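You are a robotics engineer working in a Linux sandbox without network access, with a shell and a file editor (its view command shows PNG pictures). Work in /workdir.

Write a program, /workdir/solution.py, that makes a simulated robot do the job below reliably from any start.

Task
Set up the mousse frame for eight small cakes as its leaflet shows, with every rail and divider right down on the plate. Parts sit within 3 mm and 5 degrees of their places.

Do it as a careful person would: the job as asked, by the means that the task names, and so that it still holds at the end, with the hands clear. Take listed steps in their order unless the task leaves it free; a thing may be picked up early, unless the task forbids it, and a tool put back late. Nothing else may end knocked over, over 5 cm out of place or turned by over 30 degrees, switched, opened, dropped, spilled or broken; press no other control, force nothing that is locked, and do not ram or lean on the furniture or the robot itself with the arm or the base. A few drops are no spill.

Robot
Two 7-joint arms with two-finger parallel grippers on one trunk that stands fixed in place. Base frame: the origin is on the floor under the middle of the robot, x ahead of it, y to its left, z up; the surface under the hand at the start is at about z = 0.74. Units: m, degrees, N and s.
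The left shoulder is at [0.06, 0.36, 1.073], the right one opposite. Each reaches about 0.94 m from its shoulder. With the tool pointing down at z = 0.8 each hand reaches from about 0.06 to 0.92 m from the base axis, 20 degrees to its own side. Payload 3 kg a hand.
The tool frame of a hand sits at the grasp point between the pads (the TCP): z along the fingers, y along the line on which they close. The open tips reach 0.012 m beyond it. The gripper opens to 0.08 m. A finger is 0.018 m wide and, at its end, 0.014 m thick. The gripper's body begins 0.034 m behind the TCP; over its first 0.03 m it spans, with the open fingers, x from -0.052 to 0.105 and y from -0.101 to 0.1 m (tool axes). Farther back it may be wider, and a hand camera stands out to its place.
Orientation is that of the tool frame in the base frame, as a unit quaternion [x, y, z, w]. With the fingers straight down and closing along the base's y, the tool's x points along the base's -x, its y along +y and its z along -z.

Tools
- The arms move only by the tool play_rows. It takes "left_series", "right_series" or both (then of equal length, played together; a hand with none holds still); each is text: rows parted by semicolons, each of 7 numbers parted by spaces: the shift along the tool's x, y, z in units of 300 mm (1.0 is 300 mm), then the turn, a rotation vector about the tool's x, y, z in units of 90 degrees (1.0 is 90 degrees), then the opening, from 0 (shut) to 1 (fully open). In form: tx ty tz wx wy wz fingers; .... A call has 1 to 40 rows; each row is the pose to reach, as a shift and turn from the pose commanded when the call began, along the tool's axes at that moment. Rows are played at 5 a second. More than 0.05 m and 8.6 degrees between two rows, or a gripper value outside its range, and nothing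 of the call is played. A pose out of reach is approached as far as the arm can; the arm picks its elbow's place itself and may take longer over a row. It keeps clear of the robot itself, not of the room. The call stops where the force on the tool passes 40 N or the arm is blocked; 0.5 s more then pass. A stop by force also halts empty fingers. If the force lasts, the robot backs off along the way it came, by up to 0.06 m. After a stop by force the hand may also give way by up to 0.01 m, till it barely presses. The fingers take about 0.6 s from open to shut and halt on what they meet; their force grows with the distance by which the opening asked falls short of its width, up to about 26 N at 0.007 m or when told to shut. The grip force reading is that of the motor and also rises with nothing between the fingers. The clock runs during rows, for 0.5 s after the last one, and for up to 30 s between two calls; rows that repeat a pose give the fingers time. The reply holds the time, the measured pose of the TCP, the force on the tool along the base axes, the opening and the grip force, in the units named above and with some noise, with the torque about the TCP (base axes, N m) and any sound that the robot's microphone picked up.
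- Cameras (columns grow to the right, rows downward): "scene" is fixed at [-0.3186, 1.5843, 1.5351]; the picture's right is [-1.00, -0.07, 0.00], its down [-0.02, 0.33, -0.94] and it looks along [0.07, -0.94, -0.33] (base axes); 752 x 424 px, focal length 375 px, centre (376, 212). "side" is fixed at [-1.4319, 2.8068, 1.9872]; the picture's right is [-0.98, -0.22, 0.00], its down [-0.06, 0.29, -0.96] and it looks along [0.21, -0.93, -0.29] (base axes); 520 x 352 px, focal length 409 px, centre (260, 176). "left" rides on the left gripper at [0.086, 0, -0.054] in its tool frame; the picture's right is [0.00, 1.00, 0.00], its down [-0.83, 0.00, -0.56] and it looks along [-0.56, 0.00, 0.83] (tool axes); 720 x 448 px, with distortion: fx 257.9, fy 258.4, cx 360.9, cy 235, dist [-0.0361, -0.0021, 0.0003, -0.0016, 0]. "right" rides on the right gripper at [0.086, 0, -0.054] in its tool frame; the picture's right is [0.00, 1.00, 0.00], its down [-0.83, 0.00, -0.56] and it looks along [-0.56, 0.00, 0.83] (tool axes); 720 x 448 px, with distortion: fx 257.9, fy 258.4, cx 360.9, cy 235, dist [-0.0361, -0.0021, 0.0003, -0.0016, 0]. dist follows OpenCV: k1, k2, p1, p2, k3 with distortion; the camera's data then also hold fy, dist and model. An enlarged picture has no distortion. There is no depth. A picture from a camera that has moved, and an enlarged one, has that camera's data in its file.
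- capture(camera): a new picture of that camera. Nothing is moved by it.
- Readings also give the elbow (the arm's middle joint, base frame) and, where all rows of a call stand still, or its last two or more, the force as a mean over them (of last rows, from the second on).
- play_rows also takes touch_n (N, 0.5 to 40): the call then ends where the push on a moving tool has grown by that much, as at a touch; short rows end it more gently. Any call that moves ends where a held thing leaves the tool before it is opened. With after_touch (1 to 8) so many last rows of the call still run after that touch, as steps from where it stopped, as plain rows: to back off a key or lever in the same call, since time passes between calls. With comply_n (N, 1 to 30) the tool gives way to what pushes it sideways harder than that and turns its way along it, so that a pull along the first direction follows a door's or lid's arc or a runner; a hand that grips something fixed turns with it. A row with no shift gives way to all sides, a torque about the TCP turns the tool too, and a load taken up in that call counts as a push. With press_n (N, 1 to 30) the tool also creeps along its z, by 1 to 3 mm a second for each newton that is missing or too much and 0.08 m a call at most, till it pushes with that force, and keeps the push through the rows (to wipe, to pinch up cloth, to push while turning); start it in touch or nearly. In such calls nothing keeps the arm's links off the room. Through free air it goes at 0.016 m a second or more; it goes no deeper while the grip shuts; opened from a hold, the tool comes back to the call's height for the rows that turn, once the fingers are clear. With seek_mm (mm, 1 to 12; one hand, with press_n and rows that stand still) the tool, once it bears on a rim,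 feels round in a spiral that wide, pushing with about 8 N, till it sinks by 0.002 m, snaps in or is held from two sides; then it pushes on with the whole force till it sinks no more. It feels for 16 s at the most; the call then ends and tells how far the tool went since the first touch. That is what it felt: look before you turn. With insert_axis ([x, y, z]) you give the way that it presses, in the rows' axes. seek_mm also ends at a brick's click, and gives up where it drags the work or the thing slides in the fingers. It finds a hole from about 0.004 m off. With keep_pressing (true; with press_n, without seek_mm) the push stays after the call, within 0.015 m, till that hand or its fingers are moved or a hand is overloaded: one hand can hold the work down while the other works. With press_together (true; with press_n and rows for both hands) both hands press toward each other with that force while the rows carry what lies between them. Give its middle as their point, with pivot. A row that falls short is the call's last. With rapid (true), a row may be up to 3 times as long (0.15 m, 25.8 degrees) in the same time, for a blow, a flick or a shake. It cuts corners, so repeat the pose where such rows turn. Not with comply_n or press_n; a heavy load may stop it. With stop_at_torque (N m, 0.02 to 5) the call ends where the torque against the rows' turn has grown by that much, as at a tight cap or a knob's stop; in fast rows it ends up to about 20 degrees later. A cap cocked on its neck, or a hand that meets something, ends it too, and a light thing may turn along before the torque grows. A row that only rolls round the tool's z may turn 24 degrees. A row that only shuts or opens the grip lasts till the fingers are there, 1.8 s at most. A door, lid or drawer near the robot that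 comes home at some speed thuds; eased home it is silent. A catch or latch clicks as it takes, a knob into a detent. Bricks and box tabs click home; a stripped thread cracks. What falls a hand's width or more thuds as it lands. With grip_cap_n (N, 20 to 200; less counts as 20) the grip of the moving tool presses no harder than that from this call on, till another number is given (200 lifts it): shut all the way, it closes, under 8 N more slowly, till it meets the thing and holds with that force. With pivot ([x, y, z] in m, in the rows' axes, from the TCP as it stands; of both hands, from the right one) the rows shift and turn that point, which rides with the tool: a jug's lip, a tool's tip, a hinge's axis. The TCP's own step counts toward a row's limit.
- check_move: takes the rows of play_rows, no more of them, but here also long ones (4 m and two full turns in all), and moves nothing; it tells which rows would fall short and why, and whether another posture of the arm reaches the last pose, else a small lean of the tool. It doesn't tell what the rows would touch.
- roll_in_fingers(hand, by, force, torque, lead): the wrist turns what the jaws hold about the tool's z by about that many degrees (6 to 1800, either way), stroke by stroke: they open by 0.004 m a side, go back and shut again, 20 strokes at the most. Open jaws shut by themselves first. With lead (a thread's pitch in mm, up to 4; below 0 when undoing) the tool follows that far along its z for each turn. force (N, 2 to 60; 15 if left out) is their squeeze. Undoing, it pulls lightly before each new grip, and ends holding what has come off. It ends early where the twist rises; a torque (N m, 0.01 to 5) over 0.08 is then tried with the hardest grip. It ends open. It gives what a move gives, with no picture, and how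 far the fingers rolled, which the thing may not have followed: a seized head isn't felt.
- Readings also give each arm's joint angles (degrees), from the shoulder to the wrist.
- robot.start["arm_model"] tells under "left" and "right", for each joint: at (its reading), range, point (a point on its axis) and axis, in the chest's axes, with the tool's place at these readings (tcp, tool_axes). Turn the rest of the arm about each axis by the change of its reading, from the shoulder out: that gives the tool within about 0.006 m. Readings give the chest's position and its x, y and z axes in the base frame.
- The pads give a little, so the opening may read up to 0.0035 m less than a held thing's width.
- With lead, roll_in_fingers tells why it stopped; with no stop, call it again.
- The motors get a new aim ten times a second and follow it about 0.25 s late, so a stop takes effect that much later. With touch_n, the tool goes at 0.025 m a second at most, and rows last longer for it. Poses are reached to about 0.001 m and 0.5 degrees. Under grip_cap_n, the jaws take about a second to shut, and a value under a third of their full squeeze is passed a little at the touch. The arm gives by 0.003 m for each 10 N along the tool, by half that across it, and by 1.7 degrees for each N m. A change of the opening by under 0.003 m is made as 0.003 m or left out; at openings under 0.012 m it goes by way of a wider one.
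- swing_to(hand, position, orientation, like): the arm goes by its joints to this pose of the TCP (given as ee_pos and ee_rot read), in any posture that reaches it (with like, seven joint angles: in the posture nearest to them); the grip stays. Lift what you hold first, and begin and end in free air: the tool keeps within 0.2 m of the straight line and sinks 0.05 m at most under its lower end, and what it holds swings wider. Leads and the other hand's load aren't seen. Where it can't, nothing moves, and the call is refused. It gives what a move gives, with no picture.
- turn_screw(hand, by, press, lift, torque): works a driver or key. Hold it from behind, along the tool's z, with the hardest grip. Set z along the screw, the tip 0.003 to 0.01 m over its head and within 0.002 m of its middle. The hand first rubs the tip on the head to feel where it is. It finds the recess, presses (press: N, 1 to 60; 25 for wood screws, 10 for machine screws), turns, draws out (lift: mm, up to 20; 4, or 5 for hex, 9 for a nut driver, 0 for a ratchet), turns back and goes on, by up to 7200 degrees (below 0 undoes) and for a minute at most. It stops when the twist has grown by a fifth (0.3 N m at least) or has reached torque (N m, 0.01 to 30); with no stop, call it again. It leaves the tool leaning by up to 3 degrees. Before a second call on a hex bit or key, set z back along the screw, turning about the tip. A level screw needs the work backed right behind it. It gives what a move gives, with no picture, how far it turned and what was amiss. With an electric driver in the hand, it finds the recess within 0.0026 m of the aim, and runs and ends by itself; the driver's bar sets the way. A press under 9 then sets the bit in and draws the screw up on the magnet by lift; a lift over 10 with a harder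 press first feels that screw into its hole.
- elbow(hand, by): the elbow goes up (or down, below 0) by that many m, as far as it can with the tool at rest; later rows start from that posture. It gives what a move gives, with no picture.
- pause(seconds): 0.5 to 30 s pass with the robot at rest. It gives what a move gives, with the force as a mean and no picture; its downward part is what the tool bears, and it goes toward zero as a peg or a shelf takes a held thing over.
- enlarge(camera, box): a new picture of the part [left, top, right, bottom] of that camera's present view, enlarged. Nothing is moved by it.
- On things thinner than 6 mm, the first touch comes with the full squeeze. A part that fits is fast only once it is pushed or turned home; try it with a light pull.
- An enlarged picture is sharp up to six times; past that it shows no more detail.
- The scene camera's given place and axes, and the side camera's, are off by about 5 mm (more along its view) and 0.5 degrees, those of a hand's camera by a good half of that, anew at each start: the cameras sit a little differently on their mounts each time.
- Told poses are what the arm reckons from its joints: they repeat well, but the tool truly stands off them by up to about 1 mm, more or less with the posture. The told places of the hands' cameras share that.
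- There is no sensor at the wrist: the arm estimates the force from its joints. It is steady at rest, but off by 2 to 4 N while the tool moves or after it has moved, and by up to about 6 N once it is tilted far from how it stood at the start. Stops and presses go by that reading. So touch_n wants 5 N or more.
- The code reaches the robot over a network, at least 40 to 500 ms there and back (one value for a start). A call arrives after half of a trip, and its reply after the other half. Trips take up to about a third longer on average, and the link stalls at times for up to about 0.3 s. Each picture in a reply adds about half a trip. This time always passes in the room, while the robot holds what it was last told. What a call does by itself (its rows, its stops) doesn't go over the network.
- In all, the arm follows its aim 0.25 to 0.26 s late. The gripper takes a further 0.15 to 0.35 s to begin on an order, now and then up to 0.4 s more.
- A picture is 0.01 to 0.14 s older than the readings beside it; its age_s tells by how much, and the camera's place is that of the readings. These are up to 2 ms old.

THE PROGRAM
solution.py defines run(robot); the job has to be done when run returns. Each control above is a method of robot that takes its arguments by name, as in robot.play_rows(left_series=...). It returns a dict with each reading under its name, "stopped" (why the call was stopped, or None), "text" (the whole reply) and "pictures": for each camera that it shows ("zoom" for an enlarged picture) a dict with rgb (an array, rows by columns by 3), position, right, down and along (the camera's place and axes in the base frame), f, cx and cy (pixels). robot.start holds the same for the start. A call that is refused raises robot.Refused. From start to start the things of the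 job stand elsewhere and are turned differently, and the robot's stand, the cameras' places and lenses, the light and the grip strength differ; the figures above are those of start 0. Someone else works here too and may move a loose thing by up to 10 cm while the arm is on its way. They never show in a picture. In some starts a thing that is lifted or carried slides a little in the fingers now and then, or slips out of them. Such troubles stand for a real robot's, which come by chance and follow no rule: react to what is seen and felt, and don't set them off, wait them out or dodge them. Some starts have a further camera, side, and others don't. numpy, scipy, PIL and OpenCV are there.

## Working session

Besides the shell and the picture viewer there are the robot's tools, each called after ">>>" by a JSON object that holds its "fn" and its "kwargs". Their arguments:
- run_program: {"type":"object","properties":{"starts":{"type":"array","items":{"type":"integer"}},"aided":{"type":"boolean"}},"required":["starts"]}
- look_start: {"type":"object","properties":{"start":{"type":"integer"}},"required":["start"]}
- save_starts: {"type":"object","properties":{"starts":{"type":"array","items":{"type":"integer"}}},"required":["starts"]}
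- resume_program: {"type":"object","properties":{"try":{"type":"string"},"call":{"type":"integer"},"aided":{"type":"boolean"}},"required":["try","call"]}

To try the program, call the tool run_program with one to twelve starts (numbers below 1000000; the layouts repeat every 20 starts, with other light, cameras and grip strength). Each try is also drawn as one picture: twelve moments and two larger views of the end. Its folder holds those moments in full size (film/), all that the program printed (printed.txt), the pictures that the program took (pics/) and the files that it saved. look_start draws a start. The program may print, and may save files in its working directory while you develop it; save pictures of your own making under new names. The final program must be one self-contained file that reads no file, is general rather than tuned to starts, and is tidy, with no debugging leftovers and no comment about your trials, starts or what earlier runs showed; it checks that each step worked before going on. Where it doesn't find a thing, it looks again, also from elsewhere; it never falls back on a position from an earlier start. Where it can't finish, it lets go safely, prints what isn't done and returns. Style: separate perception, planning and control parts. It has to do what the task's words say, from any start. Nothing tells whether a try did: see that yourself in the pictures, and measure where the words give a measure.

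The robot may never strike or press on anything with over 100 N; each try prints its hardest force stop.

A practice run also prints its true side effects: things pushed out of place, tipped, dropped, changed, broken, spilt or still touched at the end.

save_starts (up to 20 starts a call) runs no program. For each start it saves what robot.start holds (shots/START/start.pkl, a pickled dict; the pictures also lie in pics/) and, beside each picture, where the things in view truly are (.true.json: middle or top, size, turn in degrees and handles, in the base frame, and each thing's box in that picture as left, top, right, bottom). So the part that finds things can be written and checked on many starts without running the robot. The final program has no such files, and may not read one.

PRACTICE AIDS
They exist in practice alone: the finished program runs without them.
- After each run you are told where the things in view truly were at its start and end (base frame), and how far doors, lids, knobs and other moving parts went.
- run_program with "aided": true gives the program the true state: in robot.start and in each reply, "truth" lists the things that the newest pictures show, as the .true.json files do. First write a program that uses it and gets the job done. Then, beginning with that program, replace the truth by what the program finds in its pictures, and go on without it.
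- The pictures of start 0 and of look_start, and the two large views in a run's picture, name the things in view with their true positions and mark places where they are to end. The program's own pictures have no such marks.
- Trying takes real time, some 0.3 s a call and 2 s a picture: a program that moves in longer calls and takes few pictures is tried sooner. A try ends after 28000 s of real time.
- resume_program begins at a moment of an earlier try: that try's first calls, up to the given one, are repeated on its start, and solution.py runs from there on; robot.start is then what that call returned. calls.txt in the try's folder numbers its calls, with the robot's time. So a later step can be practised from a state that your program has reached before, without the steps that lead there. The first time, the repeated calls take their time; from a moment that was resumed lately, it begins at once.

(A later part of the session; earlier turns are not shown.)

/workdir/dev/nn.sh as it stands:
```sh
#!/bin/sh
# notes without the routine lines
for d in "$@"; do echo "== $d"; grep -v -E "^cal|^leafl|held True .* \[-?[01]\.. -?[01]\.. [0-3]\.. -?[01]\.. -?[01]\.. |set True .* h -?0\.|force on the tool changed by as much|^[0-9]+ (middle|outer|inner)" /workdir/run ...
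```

```bash
cd /workdir; cat dev/src/6_control.py
```

```text
# ----------------------------------------------------------------------------
# Control: one arm, and both arms among the things
# ----------------------------------------------------------------------------

GRIP_FORCE = 20
FULL_GRIP = 200
TOUCH_FORCE = 8
PRESS_FORCE = 14
EMPTY_GAP = 1.5 * MM


class Setback(Exception):
    """A step didn't work; the job takes stock and tries again."""


class Unfinished(Exception):
    """The job can't go on."""


class Arm:
    """One arm with its gripper and camera. pose is as measured, aim as commanded."""

    def __init__(self, robot, side):
        self.robot, self.side = robot, side
        self.sign = 1 if side == "left" else -1
        self._read(robot.start)
        self.aim, self.opening, self.easy_joints = self.pose, OPEN, self.joints
        self.camera = Camera(robot.start["pictures"][side], self.pose)

    def _read(self, reply):
        self.pose = shift(*reply[self.side + "_ee_pos"])
        self.pose[:3, :3] = Rotation.from_quat(reply[self.side + "_ee_rot"]).as_matrix()
        self.gap = reply[self.side + "_finger_gap"]
        self.joints = list(reply[self.side + "_joint angles"])

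    def _series(self, poses):
        rows = [[*step_of(inv(self.aim) @ pose) / np.repeat([0.3, 90 * DEG], 3),
                 self.opening / OPEN] for pose in poses]
        text = "; ".join(" ".join(f"{value:.5f}" for value in row) for row in rows)
        return {self.side + "_series": text}

    @property
    def boxes(self):
        return self.pose @ hand_boxes(self.gap)

    @property
    def twist(self):
        """How far the upper arm is rolled, which takes the joints towards their ends."""
        return abs(self.joints[2]) * DEG

    def untwist(self):
        """Swings the joints back to an easy posture, with the hand staying where it is."""
        with contextlib.suppress(self.robot.Refused):
            self._read(self.robot.swing_to(
                hand=self.side, position=self.aim[:3, 3].tolist(), like=self.easy_joints,
                orientation=Rotation.from_matrix(self.aim[:3, :3]).as_quat().tolist()))
            self.aim = self.pose

    def shortfall(self, *corners):
        """Why the arm can't follow a way; empty if it can."""
        poses = sweep(self.aim, corners, self.sign, 0.15, 25 * DEG)
        return self.robot.check_move(**self._series(poses))["text"].partition("fall short")[2]

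    def play(self, poses, **options):
        """Runs through the poses. Gives the reason if the arm was stopped."""
        for first in range(0, len(poses), 20):
            rows = poses[first:first + 20]
            reply = self.robot.play_rows(**self._series(rows), **options)
            self._read(reply)
            miss = step_of(inv(rows[-1]) @ self.pose)
            if reply["stopped"] or (np.abs(miss) > spread_of(4, 4, 4, 2, 2, 2)).any():
                self.aim = self.pose
                return reply["stopped"] or "it fell short"
            # The reckoned aim is drawn towards the readings only after moves in free air.
            self.aim = rows[-1] @ pose_of(0.3 * miss * (len(rows) > 1 and not options))
        return None

    def move(self, *corners, step=0.04, **options):
        return self.play(sweep(self.aim, corners, self.sign, step), **options)

    def set_fingers(self, opening, **options):
        self.opening = opening
        self.play([self.aim], **options)

    def picture(self, around=None):
        """A picture, enlarged round some points if they are given."""
        if around is None:
            picture = self.robot.capture(camera=self.side)["pictures"][self.side]
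            self.pose = camera_pose(picture) @ inv(self.camera.mount)
            return picture
        lens = self.robot.start["pictures"][self.side]
        height, width = lens["rgb"].shape[:2]
        seen = carried(inv(self.pose @ self.camera.mount), around)
        pixels = seen[:, :2] / seen[:, 2:] * lens["f"] + [lens["cx"], lens["cy"]]
        corners = np.clip([pixels.min(0) - 8, pixels.max(0) + 8], 0, [width, height])
        reply = self.robot.enlarge(camera=self.side, box=[int(v) for v in corners.ravel()])
        return reply["pictures"]["zoom"]


class Hands:
    """The motions of the job, each checked by what the arms and fingers feel."""

    def __init__(self, robot, scene):
        self.scene = scene
        self.left, self.right = Arm(robot, "left"), Arm(robot, "right")

    def other(self, arm):
        return self.right if arm is self.left else self.left

    def arms_for(self, part):
        """Both arms, first the one on the part's side of the plate."""
        beside = part.pose[1, 3] - np.clip(self.scene.plate.pose[1, 3], -0.1, 0.1)
        on_left = beside > 0 if abs(beside) > 0.1 else part.kind is RAIL
        return (self.left, self.right) if on_left else (self.right, self.left)

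    def held_part(self):
        return next((part for part in self.scene.parts if isinstance(part.holder, Arm)), None)

    def outline(self, arm, opening):
        """The boxes of a hand and of what it holds, in its tool frame."""
        held = [part.local @ part.shape.boxes for part in self.scene.held_by(arm)]
        return np.concatenate([hand_boxes(max(arm.gap, opening)), *held])

    def obstacles(self, arm):
        return self.scene.boxes(but=self.scene.held_by(arm))

    def check_grip(self, arm, stopped=None):
        for part in self.scene.held_by(arm):
            if arm.gap < EMPTY_GAP or "left the tool" in (stopped or ""):
                part.lose()
                raise Setback(f"the {part.kind.name} slipped out of the fingers")

    def move(self, arm, *corners, step=0.025):
        """A move through free air, on which nothing may be met or lost."""
        stopped = arm.move(*corners, step=step)
        self.check_grip(arm, stopped)
        if stopped:
            raise Setback(f"the {arm.side} arm was stopped on its way")

    def travel(self, arm, goal, opening=0.0, room=-np.inf):
        """Goes to a pose that has some room round it, by a clear way. Tells whether it could."""
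        boxes, obstacles = self.outline(arm, opening), self.obstacles(arm)
        if clearance(goal @ boxes, obstacles) < room:
            return False
        if arm.twist > 40 * DEG:
            self.park(arm)
        corners = plan_route(arm.aim, goal, arm.sign, boxes, obstacles)
        if corners is None:
            return False
        other, shortfall = self.other(arm), arm.shortfall(*corners)
        path = along_path(sweep(arm.aim, corners, arm.sign, 0.03), boxes)
        crowded = "other arm" in shortfall if shortfall else clearance(path, other.boxes) < 0.03
        if crowded and not self.scene.held_by(other):
            self.park(other)
            shortfall = shortfall and arm.shortfall(*corners)
        if shortfall:
            return False
        arm.opening = opening
        self.move(arm, *corners, step=0.03 if self.scene.held_by(arm) else 0.045)
        return True

    def park(self, arm):
        goal = shift(0.45, 0.4 * arm.sign, self.scene.table + 0.32) @ DOWN
        stopped = None
        if not alike(arm.aim, goal):
            stopped = arm.move(raised(arm.aim, goal[2, 3] - 0.08), goal, step=0.045)
        if arm.twist > 15 * DEG and arm.pose[2, 3] > goal[2, 3] - 0.1:
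            arm.untwist()
        self.check_grip(arm, stopped)

    def withdraw(self, arm):
        self.move(arm, raised(arm.aim, self.scene.table + 0.14))

    def close_on(self, arm, part, grip):
        """From just over a grip: goes down, shuts the fingers and lifts the part."""
        arm.opening = grip.opening
        self.move(arm, grip.pose @ shift(z=-0.034))
        if grip.by_faces:
            arm.move(grip.pose, step=0.01, touch_n=TOUCH_FORCE)
        else:
            arm.move(grip.pose @ shift(z=2 * MM), step=0.01, touch_n=PRESS_FORCE)
        if (inv(arm.pose) @ grip.pose)[2, 3] < (6 * MM if grip.by_faces else 2.5 * MM):
            arm.set_fingers(0, grip_cap_n=GRIP_FORCE if grip.by_faces else FULL_GRIP)
        least, most = (EMPTY_GAP, 7 * MM) if grip.by_faces else (33 * MM, 42 * MM)
        if not least < arm.gap < most:
            arm.set_fingers(grip.opening)
            arm.move(arm.aim @ shift(z=-0.06))
            part.lose()
            raise Setback(f"the fingers missed the {part.kind.name}")
        part.put(arm, part.pose)
        part.local = centred_in_fingers(part.local, grip.by_faces)
        lift = self.scene.table + FRAME_TOP + CARRY_GAP - lowest(part.boxes)
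        self.move(arm, shift(z=max(lift, 0.03)) @ arm.aim, step=0.02)

    def take_over(self, taker, part, grip):
        """Grips a part that the other hand holds; that hand then lets go and leaves."""
        giver = part.holder
        taker.opening = grip.opening
        self.move(taker, grip.pose @ shift(z=-0.04))
        if not taker.move(grip.pose, step=0.01, touch_n=TOUCH_FORCE):
            taker.set_fingers(0, grip_cap_n=GRIP_FORCE)
        if not EMPTY_GAP < taker.gap < 7 * MM:
            taker.set_fingers(grip.opening)
            taker.move(grip.pose @ shift(z=-0.1))
            self.move(giver, giver.aim)
            raise Setback(f"the fingers missed the {part.kind.name}")
        part.put(taker, part.pose)
        part.local = centred_in_fingers(part.local, True)
        giver.set_fingers(giver.gap + 20 * MM)
        giver.move(giver.aim @ shift(z=-0.1))
        self.park(giver)

    def carry(self, part, place):
        """Brings a held part over a place, turned as it is to stand there."""
        arm, obstacles = part.holder, self.obstacles(part.holder)
        lift = shift(z=self.scene.table + FRAME_TOP + CARRY_GAP + 20 * MM - place[2, 3])
        tools = [place @ turn(z=half_turn) @ inv(part.local) for half_turn in (0, np.pi)]
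        tools.sort(key=lambda tool: strain(tool, arm.sign) + 300 * release_height(tool, obstacles))
        return any(self.travel(arm, lift @ tool, room=2 * MM) for tool in tools)

    def let_down(self, part, place, entry):
        """Lowers a part as far as the fingers can follow, and lets go if it went in.

        entry is the height over its place at which the part meets the slots.
        """
        arm = part.holder
        goal = same_way(place, part.pose) @ inv(part.local)
        release = release_height(goal, self.obstacles(arm))
        if release > entry - 6 * MM:
            return False
        start = shift(z=entry + 4 * MM) @ goal
        self.move(arm, start, step=0.015)
        stopped = arm.move(shift(z=release + 0.5 * MM) @ goal, step=0.006, touch_n=TOUCH_FORCE)
        self.check_grip(arm, stopped)
        if arm.pose[2, 3] > goal[2, 3] + entry - 4 * MM:
            self.move(arm, shift(z=0.025) @ start, step=0.02)
            return False
        self.let_go(part, place)
        return True

    def let_go(self, part, place):
        """Opens in two stages, so that the fingers still guide a part that slides home."""
        arm = part.holder
        arm.set_fingers(6.5 * MM if arm.gap < 7 * MM else arm.gap + 3 * MM)
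        arm.set_fingers(arm.opening + 13 * MM)
        part.put(None, place)
        self.withdraw(arm)

    def press(self, part, seat_pose):
        """Pushes the higher end of a part down with a fingertip. Gives the arm that did."""
        height = seating(part, seat_pose)[0]
        for arm in self.arms_for(part):
            for tool in sorted(pressing_poses(part, seat_pose), key=lambda t: strain(t, arm.sign)):
                if self.travel(arm, shift(z=height + 0.03) @ tool, room=2 * MM):
                    self.move(arm, shift(z=height + 6 * MM) @ tool)
                    arm.move(shift(z=-2 * MM) @ tool, step=0.006, touch_n=PRESS_FORCE)
                    self.withdraw(arm)
                    return arm
        raise Setback(f"the {part.kind.name} can't be reached to press it down")

    def drag(self, part):
        """Slides a hemmed-in part to more room under the fingertips. Tells whether it could."""
        for touch, way in itertools.islice(drags(part, self.scene), 16):
            for arm in self.arms_for(part):
                if strain(touch, arm.sign) < 100 * DEG and self.travel(arm, shift(z=0.05) @ touch):
                    self.move(arm, shift(z=8 * MM) @ touch)
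                    arm.move(touch, step=0.006, touch_n=PRESS_FORCE)
                    shares = np.linspace(-0.3, 1, 20).clip(0, 1)
                    arm.play([shift(*way * share) @ arm.aim for share in shares],
                             press_n=TOUCH_FORCE)
                    part.lose()
                    self.withdraw(arm)
                    return True
        return False

    def put_back(self, part):
        """Stands a held part in a free slot of its rack. Tells whether it could."""
        for slot in free_slots(self.scene, part):
            if self.carry(part, slot) and self.let_down(part, slot, 12 * MM):
                part.put(self.scene.racks[part.kind], slot)
                return True
        return False

    def put_on_table(self, part):
        """Lowers a held part, as it hangs, until it touches a free spot, and lets go."""
        arm = part.holder
        for tool in itertools.islice(table_places(self.scene, part), 12):
            if self.travel(arm, shift(z=0.08) @ tool):
                self.move(arm, shift(z=0.025) @ tool)
                arm.move(shift(z=-1 * MM) @ tool, step=0.006, touch_n=TOUCH_FORCE)
                self.let_go(part, part.pose)
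                return True
        return False
```

```bash
cd /workdir; cat dev/src/7_lookout.py dev/src/4_scene.py
```

```text
# ----------------------------------------------------------------------------
# Looking about with the hands' cameras
# ----------------------------------------------------------------------------

class Lookout:
    """Takes the cameras to where they see what is wanted, and updates the scene."""

    def __init__(self, hands, scene):
        self.hands, self.scene = hands, scene

    def look(self, arm, around=None):
        picture = arm.picture(around)
        return View(picture, arm.camera, [*self.hands.left.boxes, *self.hands.right.boxes])

    def go_to_one_of(self, arm, poses):
        return any(self.hands.travel(arm, pose, OPEN, room=0.025) for pose in poses)

    def views_of(self, arm, target, stations):
        """A view from each station: aim to the side, heading, elevation and distance."""
        for aside, heading, elevation, distance in stations:
            poses = [viewpoint(arm.camera, target + Y * aside, heading * share, elevation - lower,
                               distance + farther)
                     for share, lower, farther in ((1, 0, 0), (0.7, 10, 0.02), (0.4, 20, 0.06))]
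            if self.go_to_one_of(arm, poses):
                yield self.look(arm)

    def views_round(self, arm, target, distance, heading=0):
        """Views of a place from both sides and from above; the last comes first."""
        heading -= 12 * arm.sign
        stations = [(0, heading + 48, 58, distance), (0, heading - 48, 58, distance),
                    (0, heading, 82, distance)]
        return list(self.views_of(arm, target, stations))[::-1]

    def overviews(self, arm):
        """Views over the table, beginning on the arm's own side."""
        for x, y in ((0.5, 0.2), (0.42, 0.0), (0.64, 0.16), (0.42, 0.36), (0.6, -0.1)):
            target = np.array([x, y * arm.sign, self.scene.table])
            yield from self.views_of(arm, target, [(0, 0, 86, 0.39)])

    def seek(self, arm, stand):
        """Looks over the table, with any empty hand, until the plate or a rack is found."""
        for seeker in (arm, self.hands.other(arm)):
            for view in () if self.scene.held_by(seeker) else self.overviews(seeker):
                if self.scene.update_stand(stand, [view]):
                    return
        raise Unfinished(f"the {'plate' if stand is self.scene.plate else 'rack'} can't be found")

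    def calibrate(self, arm, views):
        """Views the plate from several sides to learn how the camera sits on the hand."""
        scene, sign = self.scene, arm.sign
        stations = [(0.1 * sign, 0, 84, 0.24), (0, -70 * sign, 62, 0.21),
                    (-0.1 * sign, 0, 84, 0.24), (0, 45 * sign, 62, 0.21), (0, 0, 48, 0.21)]
        for _ in range(3):
            views = [*views, *self.views_of(arm, scene.plate.pose[:3, 3], stations)]
            sightings = [(view, scene.find_stand(scene.plate, [view], tilt=1)) for view in views]
            sightings = [sighting for sighting in sightings if sighting[1] is not None]
            if len(sightings) >= 4:
                pose, disagreement = calibrate(*zip(*sightings))
                if disagreement < 5:
                    scene.plate.put(None, pose)
                    scene.table = pose[2, 3]
                    return
                arm.camera.correction = np.eye(4)
            self.seek(arm, scene.plate)
            views = []
        raise Unfinished(f"the {arm.side} camera's views of the plate don't agree")

    def survey(self):
        """Finds the plate, the racks and the leaflets, and calibrates both cameras."""
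        scene, left, right = self.scene, self.hands.left, self.hands.right
        views = {arm: list(itertools.islice(self.overviews(arm), 1)) for arm in (left, right)}
        if not any(scene.update_stand(scene.plate, seen) for seen in views.values()):
            self.seek(left, scene.plate)
        scene.update_leaflets(views[left] + views[right])
        for arm, kind in ((right, DIVIDER), (left, RAIL)):
            if not scene.update_stand(scene.racks[kind], views[arm]):
                self.seek(arm, scene.racks[kind])
        for arm, kind in ((right, DIVIDER), (left, RAIL)):
            self.calibrate(arm, views[arm])
            scene.update_stand(scene.racks[kind], views[arm])

    def views_of_seat(self, arm, seat):
        """The working hand's view and an enlarged one from the side, tied by the plate."""
        scene, watcher = self.scene, self.hands.other(arm)
        for _ in range(3):
            plate = scene.plate.pose
            poses = watch_points(watcher.camera, watcher.sign, plate @ seat.local, plate)
            there = any(norm(pose[:3, 3] - watcher.pose[:3, 3]) < 0.015 for pose in poses)
            if not (there or self.go_to_one_of(watcher, poses)):
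                raise Setback("there is no free place to watch from")
            own = self.look(arm)
            if not scene.update_plate([own]):
                break
            if alike(scene.plate.pose, plate, 0.02):
                space = list(itertools.product((-0.135, 0.135), (-0.08, 0.08), (0, 0.12)))
                side = self.look(watcher, carried(scene.plate.pose, np.array(space)))
                scene.tie(side)
                return [own, side]
        if not scene.update_plate([self.look(watcher)]):
            self.seek(watcher, scene.plate)
        raise Setback("the plate was not where it had been")

    def confirm(self, arm, part):
        """From just over a part, makes sure that it is still there."""
        scene, rack, before = self.scene, part.holder, part.pose
        views = [self.look(arm)]
        if rack is None:
            if not scene.is_there(part, views):
                part.lose()
                raise Setback(f"the {part.kind.name} was not where it had been")
            return
        if not scene.update_stand(rack, views):
            self.seek(arm, rack)
        elif alike(part.pose, before, 12 * MM):
            scene.update_part(part, views, spread_of(2, 1, 0.3, 1, 0.1, 0.4))
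            return
        raise Setback("the rack was not where it had been")

    def find_again(self, part):
        """Looks from three sides for a loose part, farther and farther afield."""
        centre = np.append(part.pose[:2, 3], self.scene.table + 0.02)
        rounds = [(0, 0, 0.22, 0), (0, 0, 0.3, 15), (0, 0.12, 0.3, 0), (0, -0.12, 0.3, 15),
                  (-0.1, 0, 0.24, -15), (0.1, 0, 0.24, -15)]
        for count, (x, y, distance, heading) in enumerate(rounds):
            arm = self.hands.arms_for(part)[count >= 4]
            views = self.views_round(arm, centre + [x, y, 0], distance, heading)
            if len(views) >= 2:
                self.scene.take_stock(views)
                if self.scene.update_loose(part, views, centre + [x, y, 0], distance):
                    return
        raise Unfinished(f"a {part.kind.name} that got away can't be found")


# ----------------------------------------------------------------------------
# Perception: what stands where
# ----------------------------------------------------------------------------

SURE = 0.45
FRAME_TOP = 49 * MM


class Thing:
    """A shape whose pose rides on its holder: a rack, the plate, an arm or nothing."""

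    def __init__(self, shape, pose, holder=None, kind=None):
        self.shape, self.holder, self.local, self.kind = shape, holder, pose, kind
        self.lost = False

    @property
    def pose(self):
        return self.local if self.holder is None else self.holder.pose @ self.local

    @property
    def boxes(self):
        return self.pose @ self.shape.boxes

    def put(self, holder, pose):
        self.holder, self.lost = holder, False
        self.local = pose if holder is None else inv(holder.pose) @ pose

    def lose(self):
        """Notes that the thing is loose, and only known to be somewhere near its pose."""
        self.holder, self.local, self.lost = None, self.pose, True


class Scene:
    """The things of the job, kept up to date from views."""

    def __init__(self):
        self.table = 0.74
        self.plate = Thing(PLATE, None)
        self.racks = {kind: Thing(kind.rack, None) for kind in (RAIL, DIVIDER)}
        self.parts = [Thing(kind.shape, pose, rack, kind)
                      for kind, rack in self.racks.items() for pose in kind.in_rack]
        self.leaflets = []

    def held_by(self, holder):
        return [part for part in self.parts if part.holder is holder]

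    def things(self):
        """All things whose place is known."""
        stands = [stand for stand in (self.plate, *self.racks.values()) if stand.pose is not None]
        parts = [part for part in self.parts
                 if not part.lost and (part.holder is None or part.holder.pose is not None)]
        return stands + parts + self.leaflets

    def boxes(self, but=()):
        slab = shift(z=self.table) @ box((-500, 1500), (-1000, 1000), (-50, 0))
        return np.concatenate([[slab]] + [thing.boxes for thing in self.things()
                                          if thing not in but])

    def find_stand(self, stand, views, tilt=0.15, least=120):
        """The pose of the plate or a rack, with the parts in it, or None if it isn't seen."""
        parts = self.held_by(stand)
        shape = copy.copy(stand.shape)
        for part in parts:
            shape.add_shape(part.shape, part.local)
        boxes = self.boxes(but=[stand, *parts])
        for pose in find_on_table(views, shape, self.table, boxes, stand.pose)[:1]:
            pose = refine(views, shape, levelled(pose), spread_of(3, 3, 2, tilt, tilt, 1), boxes)
            mean, count = support(views, shape, pose, boxes)
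            if mean > (SURE + 0.05 if stand is self.plate else SURE - 0.04) and count > least:
                return pose
        return None

    def update_stand(self, stand, views):
        pose = self.find_stand(stand, views)
        if pose is not None:
            stand.put(None, pose)
        return pose is not None

    def update_plate(self, views):
        """Takes the plate's pose from the first view that shows it and ties the others to that."""
        for i, view in enumerate(views):
            if self.update_stand(self.plate, [view]):
                self.table = self.plate.pose[2, 3]
                for later in views[i + 1:]:
                    self.tie(later)
                return True
        return False

    def tie(self, view):
        """Shifts a view by the arm's small error, so that it agrees on the plate."""
        pose = self.find_stand(self.plate, [view])
        if pose is not None and alike(pose, self.plate.pose, 8 * MM):
            view.anchor = self.plate.pose @ inv(pose) @ view.anchor

    def take_stock(self, views):
        """Brings up to date whatever a falling part may have pushed."""
        for stand in (self.plate, *self.racks.values()):
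            pose = self.find_stand(stand, views, least=400)
            if pose is not None and alike(pose, stand.pose, 0.12, 40 * DEG):
                stand.put(None, pose)
                for part in self.held_by(stand) if stand is not self.plate else ():
                    self.update_part(part, views, spread_of(1, 1, 0.3, 3, 0.2, 0.3))

    def update_leaflets(self, views):
        for view in views:
            for pose in find_on_table([view], LEAFLET, self.table, self.boxes()):
                mean, count = support([view], LEAFLET, pose, self.boxes())
                if (mean > SURE + 0.05 and count > 70 and pose[:2, 0] @ pose[:2, 3] > 0
                        and clearance(pose @ LEAFLET.boxes, self.boxes()[1:]) > 0):
                    self.leaflets.append(Thing(LEAFLET, pose))

    def accept(self, part, views, pose, spread):
        """Refines a part's pose and takes it over if the views bear it out."""
        boxes = self.boxes(but=[part])
        pose = refine(views, part.shape, pose, spread, boxes)
        mean, count = support(views, part.shape, pose, boxes)
        if mean > SURE - 0.03 and count > 40:
            part.put(part.holder, pose)
            return True
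        return False

    def update_part(self, part, views, spread):
        """Looks for a part close to where it is thought to be."""
        _, pose = climb(views, part.shape, part.pose, spread, self.boxes(but=[part]))
        return self.accept(part, views, pose, spread / 2)

    def is_there(self, part, views):
        boxes = self.boxes(but=[part])
        _, pose = climb(views, part.shape, part.pose, spread_of(1.5, 1.5, 1, 1, 0.3, 0.6), boxes)
        mean, count = support(views, part.shape, pose, boxes)
        return count < 40 or mean > CHANCE and alike(pose, part.pose, 5 * MM)

    def update_held(self, part, views):
        """Measures how a part sits in the fingers, where it may have slid or swung."""
        pose = find_in_plane(views, part.kind, part.holder.pose, part.pose, range(-9, 10, 3),
                             range(-6, 34, 3), range(-48, 49, 3), self.boxes(but=[part]))
        return self.accept(part, views, pose, spread_of(2, 1, 2, 0.3, 2, 0.3))

    def update_set(self, part, views, seat):
        """Measures a part that was let down at its seat, where it may have stuck high."""
        pose = find_in_plane(views, part.kind, seat, seat, range(-6, 7, 3), range(0, 31, 3),
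                             range(-14, 15, 2), self.boxes(but=[part]))
        return self.accept(part, views, pose, spread_of(2, 1, 2, 2, 2, 0.5))

    def update_loose(self, part, views, centre, radius):
        """Searches round a place for a part that got away, and rests it on what is under it."""
        boxes = self.boxes(but=[part])
        known = [(thing.shape, thing.pose) for thing in self.things() if thing is not part]
        rest = [view.without(known, boxes) for view in views]
        pose = find_loose(rest, part.kind, self.table, centre, radius, boxes)
        if pose is None or not self.accept(part, rest, pose, spread_of(2, 2, 2, 5, 2, 2)):
            return False
        part.put(None, shift(z=max(0.0, self.table - lowest(part.boxes))) @ part.pose)
        return True
```

```bash
cd /workdir; N=60 dev/nn.sh 013_start25 013_start27 013_start28 013_start21
```

```text
== 013_start25
  53 INDUCED DROP 12/14
53 >> middle rail: the rail slipped out of the fingers
  62 loose True 0.57/769 [531.5 72.9 789.0] yaw 97 tilt 0 T[-0.5 0.9 -0.0] tilt 0
  66 grip left faces [-0.0 0.0 2.0 0.0 -0.0 180.0] open 16 head -83
  86 stand rack True 0.44/403
  97 INDUCED DROP 2/14
97 >> outer rail: the rail slipped out of the fingers
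  106 loose True 0.56/811 [468.4 257.5 770.1] yaw -8 tilt 5 T[-0.6 0.5 0.1] tilt 5
  110 grip left faces [0.0 0.1 2.0 2.2 -0.0 -0.0] open 17 head -8
  118 let_down False
  122 let_down False
  133 put_back True
  160 put_back True
407 >> Not done, because the outer rail couldn't be set. Still to be set: outer rail, outer rail, middle divider, inner divider, inner divider, outer 
cpu 97
== 013_start27
  47 stop 4 (left hand): the held thing left the tool; the commanded p
47 >> middle rail: the rail slipped out of the fingers
  56 loose True 0.69/828 [615.4 237.3 759.4] yaw 7 tilt 90 T[0.4 0.3 -0.6] tilt 90
  56 pick_up False
  59 right hand would fall short: row 6, 7 (row 6: the arm is stretched; short by 0.011 m and 1.0 degrees; no clear
  65 drag True
  74 loose True 0.59/826 [618.9 209.1 751.3] yaw 6 tilt 120 T[-0.1 0.1 -0.7] tilt 119
  74 pick_up False
  74 drag False
  88 INDUCED DROP 5/9
88 >> middle rail: the rail slipped out of the fingers
  97 loose True 0.60/819 [618.9 209.2 751.0] yaw 6 tilt 119 T[-0.1 0.2 -1.0] tilt 119
  97 drag False
  106 part False 0.71/33 T[-0.6 -0.7 -0.7] tilt 0
  106 part False 0.66/31 T[-0.0 -0.7 -0.7] tilt 0
  106 loose True 0.63/861 [534.3 118.3 758.4] yaw -6 tilt 83 T[0.3 0.3 -0.6] tilt 83
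  110 grip left pinch [-58.0 5.0 0.0 -90.0 -0.0 0.0] open 50 head -6
  120 held True 0.56/282 [-58.0 -0.1 1.7 -89.5 0.0 0.1] T[-0.2 0.3 0.6] tilt 45
  127 take_over 
  151 loose True 0.60/820 [618.8 209.0 752.2] yaw 6 tilt 120 T[-0.2 0.0 0.2] tilt 119
  165 INDUCED DROP 8/12
165 >> outer rail: the rail slipped out of the fingers
  174 stand plate True 0.51/1390
  174 loose True 0.61/820 [619.0 209.1 752.1] yaw 6 tilt 120 T[-0.0 0.1 1.1] tilt 119
  183 loose True 0.54/743 [514.1 85.3 770.9] yaw 158 tilt 90 T[0.1 -0.7 -0.1] tilt 90
189 >> outer rail: the left arm was stopped on its way
  199 stand plate True 0.51/1384
  199 loose True 0.62/823 [619.0 209.1 752.4] yaw 6 tilt 120 T[-0.0 0.1 1.4] tilt 119
  208 part False 0.77/31 T[-0.7 -1.6 -0.9] tilt 0
  208 part False 0.60/20 T[-0.6 -0.1 0.2] tilt 0
  208 loose True 0.58/808 [524.5 108.5 770.6] yaw 145 tilt 91 T[0.5 -0.5 -0.4] tilt 90
  212 grip left pinch [-58.0 -10.0 0.0 -0.0 127.3 -127.3] open 50 head -35
  222 held True 0.50/300 [58.4 0.1 6.7 -89.6 0.3 0.6] T[-0.0 0.1 -0.3] tilt 44
  230 take_over 
  254 loose True 0.61/825 [619.1 209.1 752.4] yaw 6 tilt 120 T[0.1 0.1 1.4] tilt 119
254 >> outer rail: no rail can be gripped
  263 loose True 0.61/825 [619.0 209.1 752.3] yaw 6 tilt 120 T[0.0 0.1 1.3] tilt 119
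263 >> outer rail: no rail can be gripped
  272 loose True 0.62/825 [619.0 209.1 752.3] yaw -174 tilt 120 T[-0.0 0.1 1.3] tilt 119
  281 loose True 0.62/828 [619.2 209.1 752.6] yaw 6 tilt 120 T[0.2 0.1 1.6] tilt 119
  290 loose True 0.62/825 [619.0 208.9 752.3] yaw 6 tilt 120 T[0.0 -0.1 1.3] tilt 119
  299 loose True 0.61/816 [619.0 209.2 752.2] yaw -174 tilt 119 T[0.0 0.2 1.2] tilt 119
  308 loose True 0.62/822 [618.9 209.1 752.2] yaw 6 tilt 120 T[-0.1 0.1 1.2] tilt 119
  317 loose True 0.61/822 [619.0 209.1 752.4] yaw 6 tilt 120 T[-0.0 0.1 1.4] tilt 119
  326 loose True 0.62/822 [619.0 209.1 752.3] yaw 6 tilt 120 T[-0.0 0.1 1.3] tilt 119
  335 loose True 0.62/822 [618.9 208.9 752.4] yaw -174 tilt 120 T[-0.1 -0.1 1.4] tilt 119
  344 loose True 0.61/826 [619.0 209.2 752.5] yaw -174 tilt 120 T[0.0 0.2 1.5] tilt 119
  353 loose True 0.61/828 [619.0 209.1 752.3] yaw 6 tilt 120 T[-0.0 0.1 1.3] tilt 119
  362 loose True 0.61/822 [619.0 209.1 752.2] yaw 6 tilt 120 T[0.0 0.1 1.2] tilt 119
  371 loose True 0.61/826 [619.0 209.1 752.4] yaw -174 tilt 120 T[-0.0 0.1 1.4] tilt 119
  380 loose True 0.61/828 [619.1 209.1 752.6] yaw 6 tilt 120 T[0.1 0.1 1.6] tilt 119
  389 loose True 0.61/825 [619.0 209.2 752.5] yaw 6 tilt 120 T[0.0 0.2 1.5] tilt 119
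  398 loose True 0.60/827 [619.0 209.0 752.4] yaw -174 tilt 120 T[-0.0 0.0 1.4] tilt 119
  407 loose True 0.61/829 [619.0 209.1 752.6] yaw -174 tilt 120 T[-0.0 0.1 1.6] tilt 119
  416 loose True 0.61/821 [619.0 209.1 752.4] yaw 6 tilt 120 T[-0.0 0.1 1.4] tilt 119
  425 loose True 0.61/825 [619.0 209.1 752.3] yaw 6 tilt 120 T[0.0 0.1 1.3] tilt 119
  434 loose True 0.62/823 [619.0 209.1 752.4] yaw 6 tilt 120 T[0.0 0.1 1.4] tilt 119
  443 loose True 0.61/827 [619.0 209.1 752.3] yaw 6 tilt 120 T[-0.0 0.1 1.3] tilt 119
  452 loose True 0.61/826 [619.1 209.0 752.4] yaw 6 tilt 120 T[0.1 0.0 1.4] tilt 119
  461 loose True 0.62/817 [618.9 209.1 752.2] yaw -174 tilt 119 T[-0.1 0.1 1.2] tilt 119
== 013_start28
  53 INDUCED DROP 1/8
53 >> middle rail: the rail slipped out of the fingers
  62 loose True 0.59/849 [433.1 287.5 759.2] yaw -7 tilt 0 T[-0.9 0.5 -0.8] tilt 0
  66 grip left faces [0.0 0.0 2.0 0.0 -0.0 -0.0] open 16 head -7
  98 INDUCED DROP 8/10
98 >> outer rail: the rail slipped out of the fingers
  107 loose True 0.61/830 [476.1 101.0 769.9] yaw -166 tilt 90 T[-0.9 1.0 -1.1] tilt 90
  111 grip left pinch [-58.0 -5.0 0.0 -0.0 127.3 -127.3] open 50 head 14
  121 held True 0.50/288 [58.8 0.5 1.8 -89.1 0.2 0.3] T[-1.4 1.3 -0.8] tilt 45
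  128 take_over 
  134 held True 0.71/321 [-1.6 -0.4 -0.8 0.6 0.3 -0.0] T[-0.2 0.5 1.6] tilt 0
  182 left hand would fall short: row 3, 4, 5 (row 3: joint 2, 4 at its end (1 is at the shoulder); short by 0.015 m
  207 INDUCED DROP 6/10
207 >> inner divider: the divider slipped out of the fingers
  216 loose True 0.70/527 [440.2 36.0 772.1] yaw 94 tilt 85 T[0.2 0.0 1.1] tilt 85
  220 grip right pinch [58.0 -11.5 0.0 90.0 -0.0 -0.0] open 45 head 96
  231 held True 0.68/190 [57.9 -0.4 10.7 91.0 -0.6 0.5] T[0.7 0.4 1.5] tilt 45
  238 take_over 
  244 held True 0.73/168 [-0.5 0.3 4.0 -0.2 -0.2 -0.1] T[-0.2 1.0 -0.6] tilt 0
  254 stand rack False 0.37/611
  257 stand rack True 0.42/683
257 >> inner divider: the rack was not where it had been
  260 stand rack False 0.37/612
  263 stand rack True 0.42/683
263 >> inner divider: the rack was not where it had been
  266 stand rack False 0.38/613
  272 stand rack False 0.38/612
  275 stand rack False 0.41/683
  282 stand rack False 0.37/606
  285 stand rack True 0.41/683
  288 stand rack False 0.37/609
  294 stand rack False 0.38/611
  300 stand rack False 0.37/612
  306 stand rack False 0.36/613
  309 stand rack True 0.41/683
  312 stand rack False 0.37/616
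  315 stand rack True 0.43/683
  318 stand rack False 0.36/610
  321 stand rack True 0.43/683
  324 stand rack False 0.37/614
  330 stand rack False 0.37/610
  342 stand rack False 0.36/611
  348 stand rack False 0.37/610
  354 stand rack False 0.37/609
  357 stand rack False 0.41/682
  363 stand rack False 0.38/600
  369 stand rack False 0.37/613
  375 stand rack False 0.38/614
  381 stand rack False 0.38/611
402 >> Not done, because the inner divider couldn't be set. Still to be set: inner divider, outer divider, outer divider.
cpu 108
== 013_start21
  53 INDUCED DROP 5/6
53 >> middle rail: the rail slipped out of the fingers
  62 loose True 0.61/809 [438.7 65.7 770.9] yaw 6 tilt 90 T[0.7 -0.3 -0.1] tilt 90
  66 grip left pinch [-58.0 5.0 -0.0 -90.0 -0.0 0.0] open 50 head 6
  76 held True 0.61/287 [-58.2 0.2 2.5 -90.7 -0.1 0.0] T[1.0 -0.1 -0.5] tilt 46
  83 take_over 
  113 INDUCED DROP 2/9
113 >> outer rail: the rail slipped out of the fingers
  124 loose True 0.61/847 [402.9 200.7 760.2] yaw 18 tilt 0 T[0.9 -0.3 0.2] tilt 0
  128 grip left faces [0.0 0.0 2.0 0.1 -0.0 0.0] open 16 head 18
  159 INDUCED DROP 2/7
159 >> outer rail: the rail slipped out of the fingers
  168 loose True 0.58/851 [402.4 234.9 771.9] yaw -165 tilt 6 T[1.4 -0.1 -0.1] tilt 6
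  172 grip left faces [0.0 -0.1 2.0 0.0 1.6 180.0] open 17 head 15
  202 INDUCED DROP 7/8
202 >> middle divider: the divider slipped out of the fingers
  211 loose True 0.68/443 [434.4 86.7 788.9] yaw 95 tilt 0 T[0.4 -0.3 -0.1] tilt 0
  216 press 
  217 left hand would fall short: row 3, 4, 5 (row 3: joint 2, 4 at its end (1 is at the shoulder); short by 0.023 m
  218 left hand would fall short: row 4, 5, 6 (row 4: joint 2, 4 at its end (1 is at the shoulder); short by 0.026 m
  219 left hand would fall short: row 5, 6 (row 5: joint 2, 4 at its end (1 is at the shoulder); short by 0.013 m an
  223 set True 0.78/215 [4.1 0.4 20.3 -0.1 -0.0 0.0] h 20.3 T[0.3 0.5 0.1] tilt 0
223 >> middle divider: the middle divider isn't down in its place
  232 loose True 0.67/451 [434.5 87.0 788.6] yaw 95 tilt 0 T[0.5 0.0 -0.4] tilt 0
  236 grip right faces [0.0 -0.0 16.0 0.2 -0.0 0.0] open 16 head 95
  244 held True 0.80/188 [-0.5 0.1 14.5 -0.1 -0.4 0.1] T[0.4 0.4 1.0] tilt 0
  266 INDUCED DROP 5/8
266 >> inner divider: the divider slipped out of the fingers
  275 loose True 0.66/437 [389.6 -25.4 769.7] yaw 100 tilt 90 T[0.6 0.6 0.7] tilt 90
  279 grip right pinch [-58.0 -10.0 0.0 90.0 -0.0 -0.0] open 50 head 100
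  281 stop 4 (right hand): the force on the tool passed its limit at 40
  283 stop 4 (right hand): the held thing left the tool; the commanded 
283 >> inner divider: the divider slipped out of the fingers
  294 loose True 0.71/488 [390.6 -24.3 769.5] yaw 97 tilt 91 T[0.6 0.7 0.5] tilt 90
  298 grip right pinch [-58.0 -10.0 0.0 90.0 -0.0 -0.0] open 50 head 97
  300 stop 4 (right hand): the force on the tool passed its limit at 40
  302 stop 4 (right hand): the held thing left the tool; the commanded 
  313 loose True 0.72/484 [390.9 -22.5 770.1] yaw 96 tilt 90 T[-0.1 0.5 0.1] tilt 90
  317 grip right pinch [-58.0 -10.0 -0.0 90.0 -0.0 -0.0] open 50 head 96
  322 REFUSED swing_to it found no way there; nothing moved
  322 untwist [-136.2, 37.5, 134.6, 145.5, -28.1, 65.9, 17.2]
  328 held True 0.72/206 [-60.7 -0.5 10.2 90.5 0.0 0.7] T[1.6 0.2 0.2] tilt 45
  336 take_over 
  366 left hand would fall short: row 3, 4, 5 (row 3: joint 2, 4 at its end (1 is at the shoulder); short by 0.023 m
  367 left hand would fall short: row 4, 5, 6 (row 4: joint 2, 4 at its end (1 is at the shoulder); short by 0.02 m 
  368 left hand would fall short: row 5, 6 (row 5: joint 2, 4 at its end (1 is at the shoulder); short by 0.012 m an
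  372 held True 0.78/166 [-0.2 0.1 6.0 0.1 0.8 0.1] T[-0.3 0.3 0.6] tilt 1
  393 INDUCED DROP 7/12
393 >> outer divider: the divider slipped out of the fingers
  402 loose True 0.70/534 [409.8 -14.3 772.4] yaw 79 tilt 84 T[0.8 -0.3 0.4] tilt 84
  406 grip right pinch [-58.0 -11.5 0.0 90.0 -0.0 -0.0] open 45 head 81
  412 REFUSED swing_to it found no way there; nothing moved
  412 untwist [-135.6, 38.1, 134.1, 145.5, -28.6, 66.2, 17.5]
  418 held True 0.75/232 [-59.3 -0.3 15.0 90.0 3.1 -2.7] T[1.7 1.0 -0.0] tilt 45
  444 part True 0.46/101 T[4.0 -2.4 -2.1] tilt 0
  456 left hand would fall short: row 4, 5, 6 (row 4: joint 2, 4 at its end (1 is at the shoulder); short by 0.027 m
  457 left hand would fall short: row 5, 6 (row 5: joint 2, 4 at its end (1 is at the shoulder); short by 0.014 m an
  461 held True 0.76/159 [2.1 0.1 -0.8 0.1 0.3 0.1] T[-0.1 1.2 0.7] tilt 1
  461 let_down False
  465 held True 0.74/157 [2.1 0.1 -0.9 0.1 0.2 0.1] T[0.3 0.7 0.8] tilt 0
```

```bash
cd /workdir; sed -n 25,75p runs/013_start25/notes.txt | cut -c1-220; cat dev/hook.py
```

```text
  145 let_down False
  149 held True 0.67/232 [0.4 0.4 2.8 -0.4 0.1 -0.0] T[0.1 1.2 0.3] tilt 0
  149 let_down False
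  153 held True 0.68/232 [0.4 0.4 2.9 -0.5 0.1 -0.0] T[0.1 1.2 0.4] tilt 0
  153 let_down False
  160 put_back True
  172 held True 0.64/232 [0.1 0.5 2.3 -0.7 0.1 -0.0] T[0.4 1.3 0.8] tilt 0
  172 let_down False
  176 held True 0.66/234 [0.1 0.4 2.3 -0.3 0.0 -0.0] T[0.1 1.2 0.1] tilt 1
  176 let_down False
  180 held True 0.66/231 [0.2 0.6 2.4 -1.2 0.1 -0.0] T[0.3 1.2 0.2] tilt 1
  180 let_down False
  187 put_back True
  199 held True 0.64/231 [0.3 0.5 2.2 -0.7 0.0 -0.0] T[0.0 1.3 0.8] tilt 0
  199 let_down False
  203 held True 0.65/231 [0.3 0.6 2.3 -1.0 0.0 -0.0] T[0.2 1.2 0.3] tilt 1
  203 let_down False
  208 held True 0.64/228 [0.7 0.4 1.9 -0.3 -0.4 -0.2] T[-0.0 -0.5 1.5] tilt 1
  208 let_down False
  215 put_back True
  227 held True 0.64/234 [0.1 0.3 2.5 -0.1 0.2 -0.1] T[-0.4 1.7 0.6] tilt 0
  227 let_down False
  231 held True 0.64/232 [0.0 0.4 2.6 -0.5 0.2 -0.0] T[-0.2 1.5 0.5] tilt 0
  231 let_down False
  235 held True 0.65/231 [0.0 0.5 2.6 -0.9 0.2 -0.0] T[-0.4 1.4 0.9] tilt 0
  235 let_down False
  242 put_back True
  254 held True 0.66/229 [-0.2 0.4 1.8 -0.4 -0.0 -0.1] T[0.1 1.0 0.1] tilt 0
  254 let_down False
  258 held True 0.65/231 [-0.2 0.4 1.7 -0.3 -0.1 -0.0] T[-0.2 0.9 0.3] tilt 1
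  258 let_down False
  262 held True 0.65/230 [-0.2 0.4 1.8 -0.5 -0.0 -0.0] T[-0.1 0.9 0.3] tilt 1
  262 let_down False
  269 put_back True
  281 held True 0.64/229 [0.0 0.5 1.7 -0.7 0.2 -0.0] T[-0.1 0.9 1.1] tilt 0
  281 let_down False
  285 held True 0.66/230 [0.0 0.5 1.8 -0.6 0.3 -0.0] T[-0.0 0.9 0.2] tilt 1
  285 let_down False
  289 held True 0.65/230 [-0.0 0.5 1.8 -0.8 0.2 -0.0] T[0.0 0.8 0.1] tilt 1
  289 let_down False
  296 put_back True
  308 held True 0.65/229 [0.6 0.4 1.7 -0.4 0.1 -0.0] T[-0.2 0.9 0.6] tilt 0
  308 let_down False
  312 held True 0.67/230 [0.5 0.4 1.8 -0.5 0.1 -0.0] T[-0.4 0.9 1.2] tilt 1
  312 let_down False
  316 held True 0.63/229 [0.5 0.5 1.9 -0.7 0.2 -0.0] T[-0.2 0.8 0.3] tilt 1
  316 let_down False
  323 put_back True
  337 held True 0.66/231 [-0.1 0.5 2.7 -0.7 0.2 -0.0] T[0.3 1.0 0.7] tilt 0
  337 let_down False
  341 held True 0.64/231 [-0.2 0.4 2.7 -0.5 0.2 -0.0] T[0.1 1.1 0.3] tilt 1


# ---- development only
import pickle, time, traceback
_notes=open('notes.txt','w')
def note(*a): print(*a,file=_notes,flush=True)
def F(a): return '['+' '.join('%.1f'%x for x in a)+']'
U=spread_of(1,1,1,1,1,1)
class Recorder:
    def __init__(s, robot):
        s._r=robot; s.start=robot.start; s.Refused=robot.Refused; s._f=open('log.pkl','wb'); s.n=0; s.tag=None; s.truth=[]
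        s._dump('start',{},robot.start)
    def _dump(s,name,kw,rep):
        rep=dict(rep); pics={}
        if rep.get('truth'): s.truth=rep['truth']
        for c,p in rep.get('pictures',{}).items():
            if c not in ('left','right','zoom'): continue
            p=dict(p); p['rgb']=cv2.imencode('.png',np.ascontiguousarray(p['rgb']))[1]; pics[c]=p
        rep['pictures']=pics
        pickle.dump((s.n,name,kw,rep,s.tag),s._f); s._f.flush()
    def __getattr__(s,name):
        f=getattr(s._r,name)
        def call(**kw):
            try: rep=f(**kw)
            except s.Refused as e: note('  %d REFUSED'%s.n,name,str(e)[:200]); raise
            s.n+=1; s._dump(name,kw,rep)
            if rep.get('stopped'): note('  %d stop'%s.n,rep['stopped'][15:75])
            if name=='check_move' and 'fall short' in rep['text'] and 'other arm' not in rep['text']: note('  %d'%s.n,rep['text'][:110])
            return rep
        return call
REC=None
def wrap(cls,name,after):
    f=getattr(cls,name)
    def g(self,*a,**k):
        r=f(self,*a,**k); after(self,r,*a,**k); return r
    setattr(cls,name,g)
_sup=support; LAST=[None]
def support(*a,**k):
    LAST[0]=_sup(*a,**k); return LAST[0]
def S(): return '%.2f/%d'%LAST[0] if LAST[0] else '-'
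def terr(part):
    c=[t for t in REC.truth if part.kind.name in t['name']]
    if not c: return ''
    t=min(c,key=lambda t:norm(t['centre']-part.pose[:3,3])); return 'T'+F((part.pose[:3,3]-t['centre'])*1000)+' tilt %d'%t['tilt']
wrap(Scene,'find_stand',lambda s,r,st,*a,**k: LAST[0][1]>k.get('least',0) and (r is None or LAST[0][0]<(0.56 if st is s.plate else 0.44)) and note('  %d stand'%REC.n,'plate' if st is s.plate else 'rack',r is not None,S()))
wrap(Scene,'update_leaflets',lambda s,r,*a: note('leaflets',[F([*(l.pose@shift(x=.0965))[:2,3]*100,yaw_of(l.pose)/DEG-90]) for l in s.leaflets]))
wrap(Scene,'update_held',lambda s,r,p,*a: note('  %d held'%REC.n,r,S(),F(step_of(same_way(p.local@turn(x=np.pi),np.eye(4)))/U),terr(p)))
wrap(Scene,'update_set',lambda s,r,p,v,seat: note('  %d set'%REC.n,r,S(),F(step_of(inv(seat)@same_way(p.pose,seat))/U),'h %.1f'%(seating(p,seat)[0]*1000),terr(p)))
wrap(Scene,'update_loose',lambda s,r,p,*a: note('  %d loose'%REC.n,r,S(),F(p.pose[:3,3]*1000),'yaw %.0f tilt %.0f'%(yaw_of(p.pose)/DEG,np.arccos(p.pose[2,2])/DEG),terr(p)))
wrap(Scene,'update_part',lambda s,r,p,*a: (not r or LAST[0][0]<.47) and note('  %d part'%REC.n,r,S(),terr(p)))
wrap(Scene,'is_there',lambda s,r,p,*a: (not r or LAST[0][0]<.45) and note('  %d there'%REC.n,r,S(),terr(p)))
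wrap(Arm,'untwist',lambda s,r: s.twist>30*DEG and note('  %d untwist'%REC.n,s.joints))
wrap(Lookout,'calibrate',lambda s,r,arm,*a: note('cal',arm.side,F(step_of(arm.camera.correction)/U*[1,1,1,10,10,10]),'table %.4f'%s.scene.table))
for _n in ('press','drag','put_back','put_on_table','take_over'): wrap(Hands,_n,lambda s,r,*a,_n=_n: note('  %d'%REC.n,_n,r if isinstance(r,bool) else ''))
wrap(Hands,'let_down',lambda s,r,*a: r or note('  %d let_down False'%REC.n))
wrap(Job,'pick_up',lambda s,r,*a: r or note('  %d pick_up False'%REC.n))
wrap(Job,'hand_over',lambda s,r,*a: r or note('  %d hand_over False'%REC.n))
wrap(Job,'inspect',lambda s,r,*a: note('  %d inspect'%REC.n,[x.name for x in r]))
_close=Hands.close_on
def close_on(s,arm,part,grip):
    if part.holder is None: note('  %d grip'%REC.n,arm.side,'faces' if grip.by_faces else 'pinch',F(step_of(inv(part.pose)@grip.pose@DOWN)/U),'open %.0f head %.0f'%(grip.opening*1000,heading_of(grip.pose,arm.sign)/DEG))
    _close(s,arm,part,grip)
Hands.close_on=close_on
_fill=Job.fill
def fill(s,seat): note(REC.n,seat.name); _fill(s,seat)
Job.fill=fill
_print=print
def print(*a,**k):
    if 'file' in k: return _print(*a,**k)
    note(REC.n,'>>',*a)
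    if a[0][:3] in ('The','Not'): _print(*a)
_run=run
def run(robot):
    global REC
    REC=Recorder(robot); t=time.process_time()
    try: _run(REC)
    except Exception: note(traceback.format_exc()); raise
    note('cpu %.0f'%(time.process_time()-t))
```

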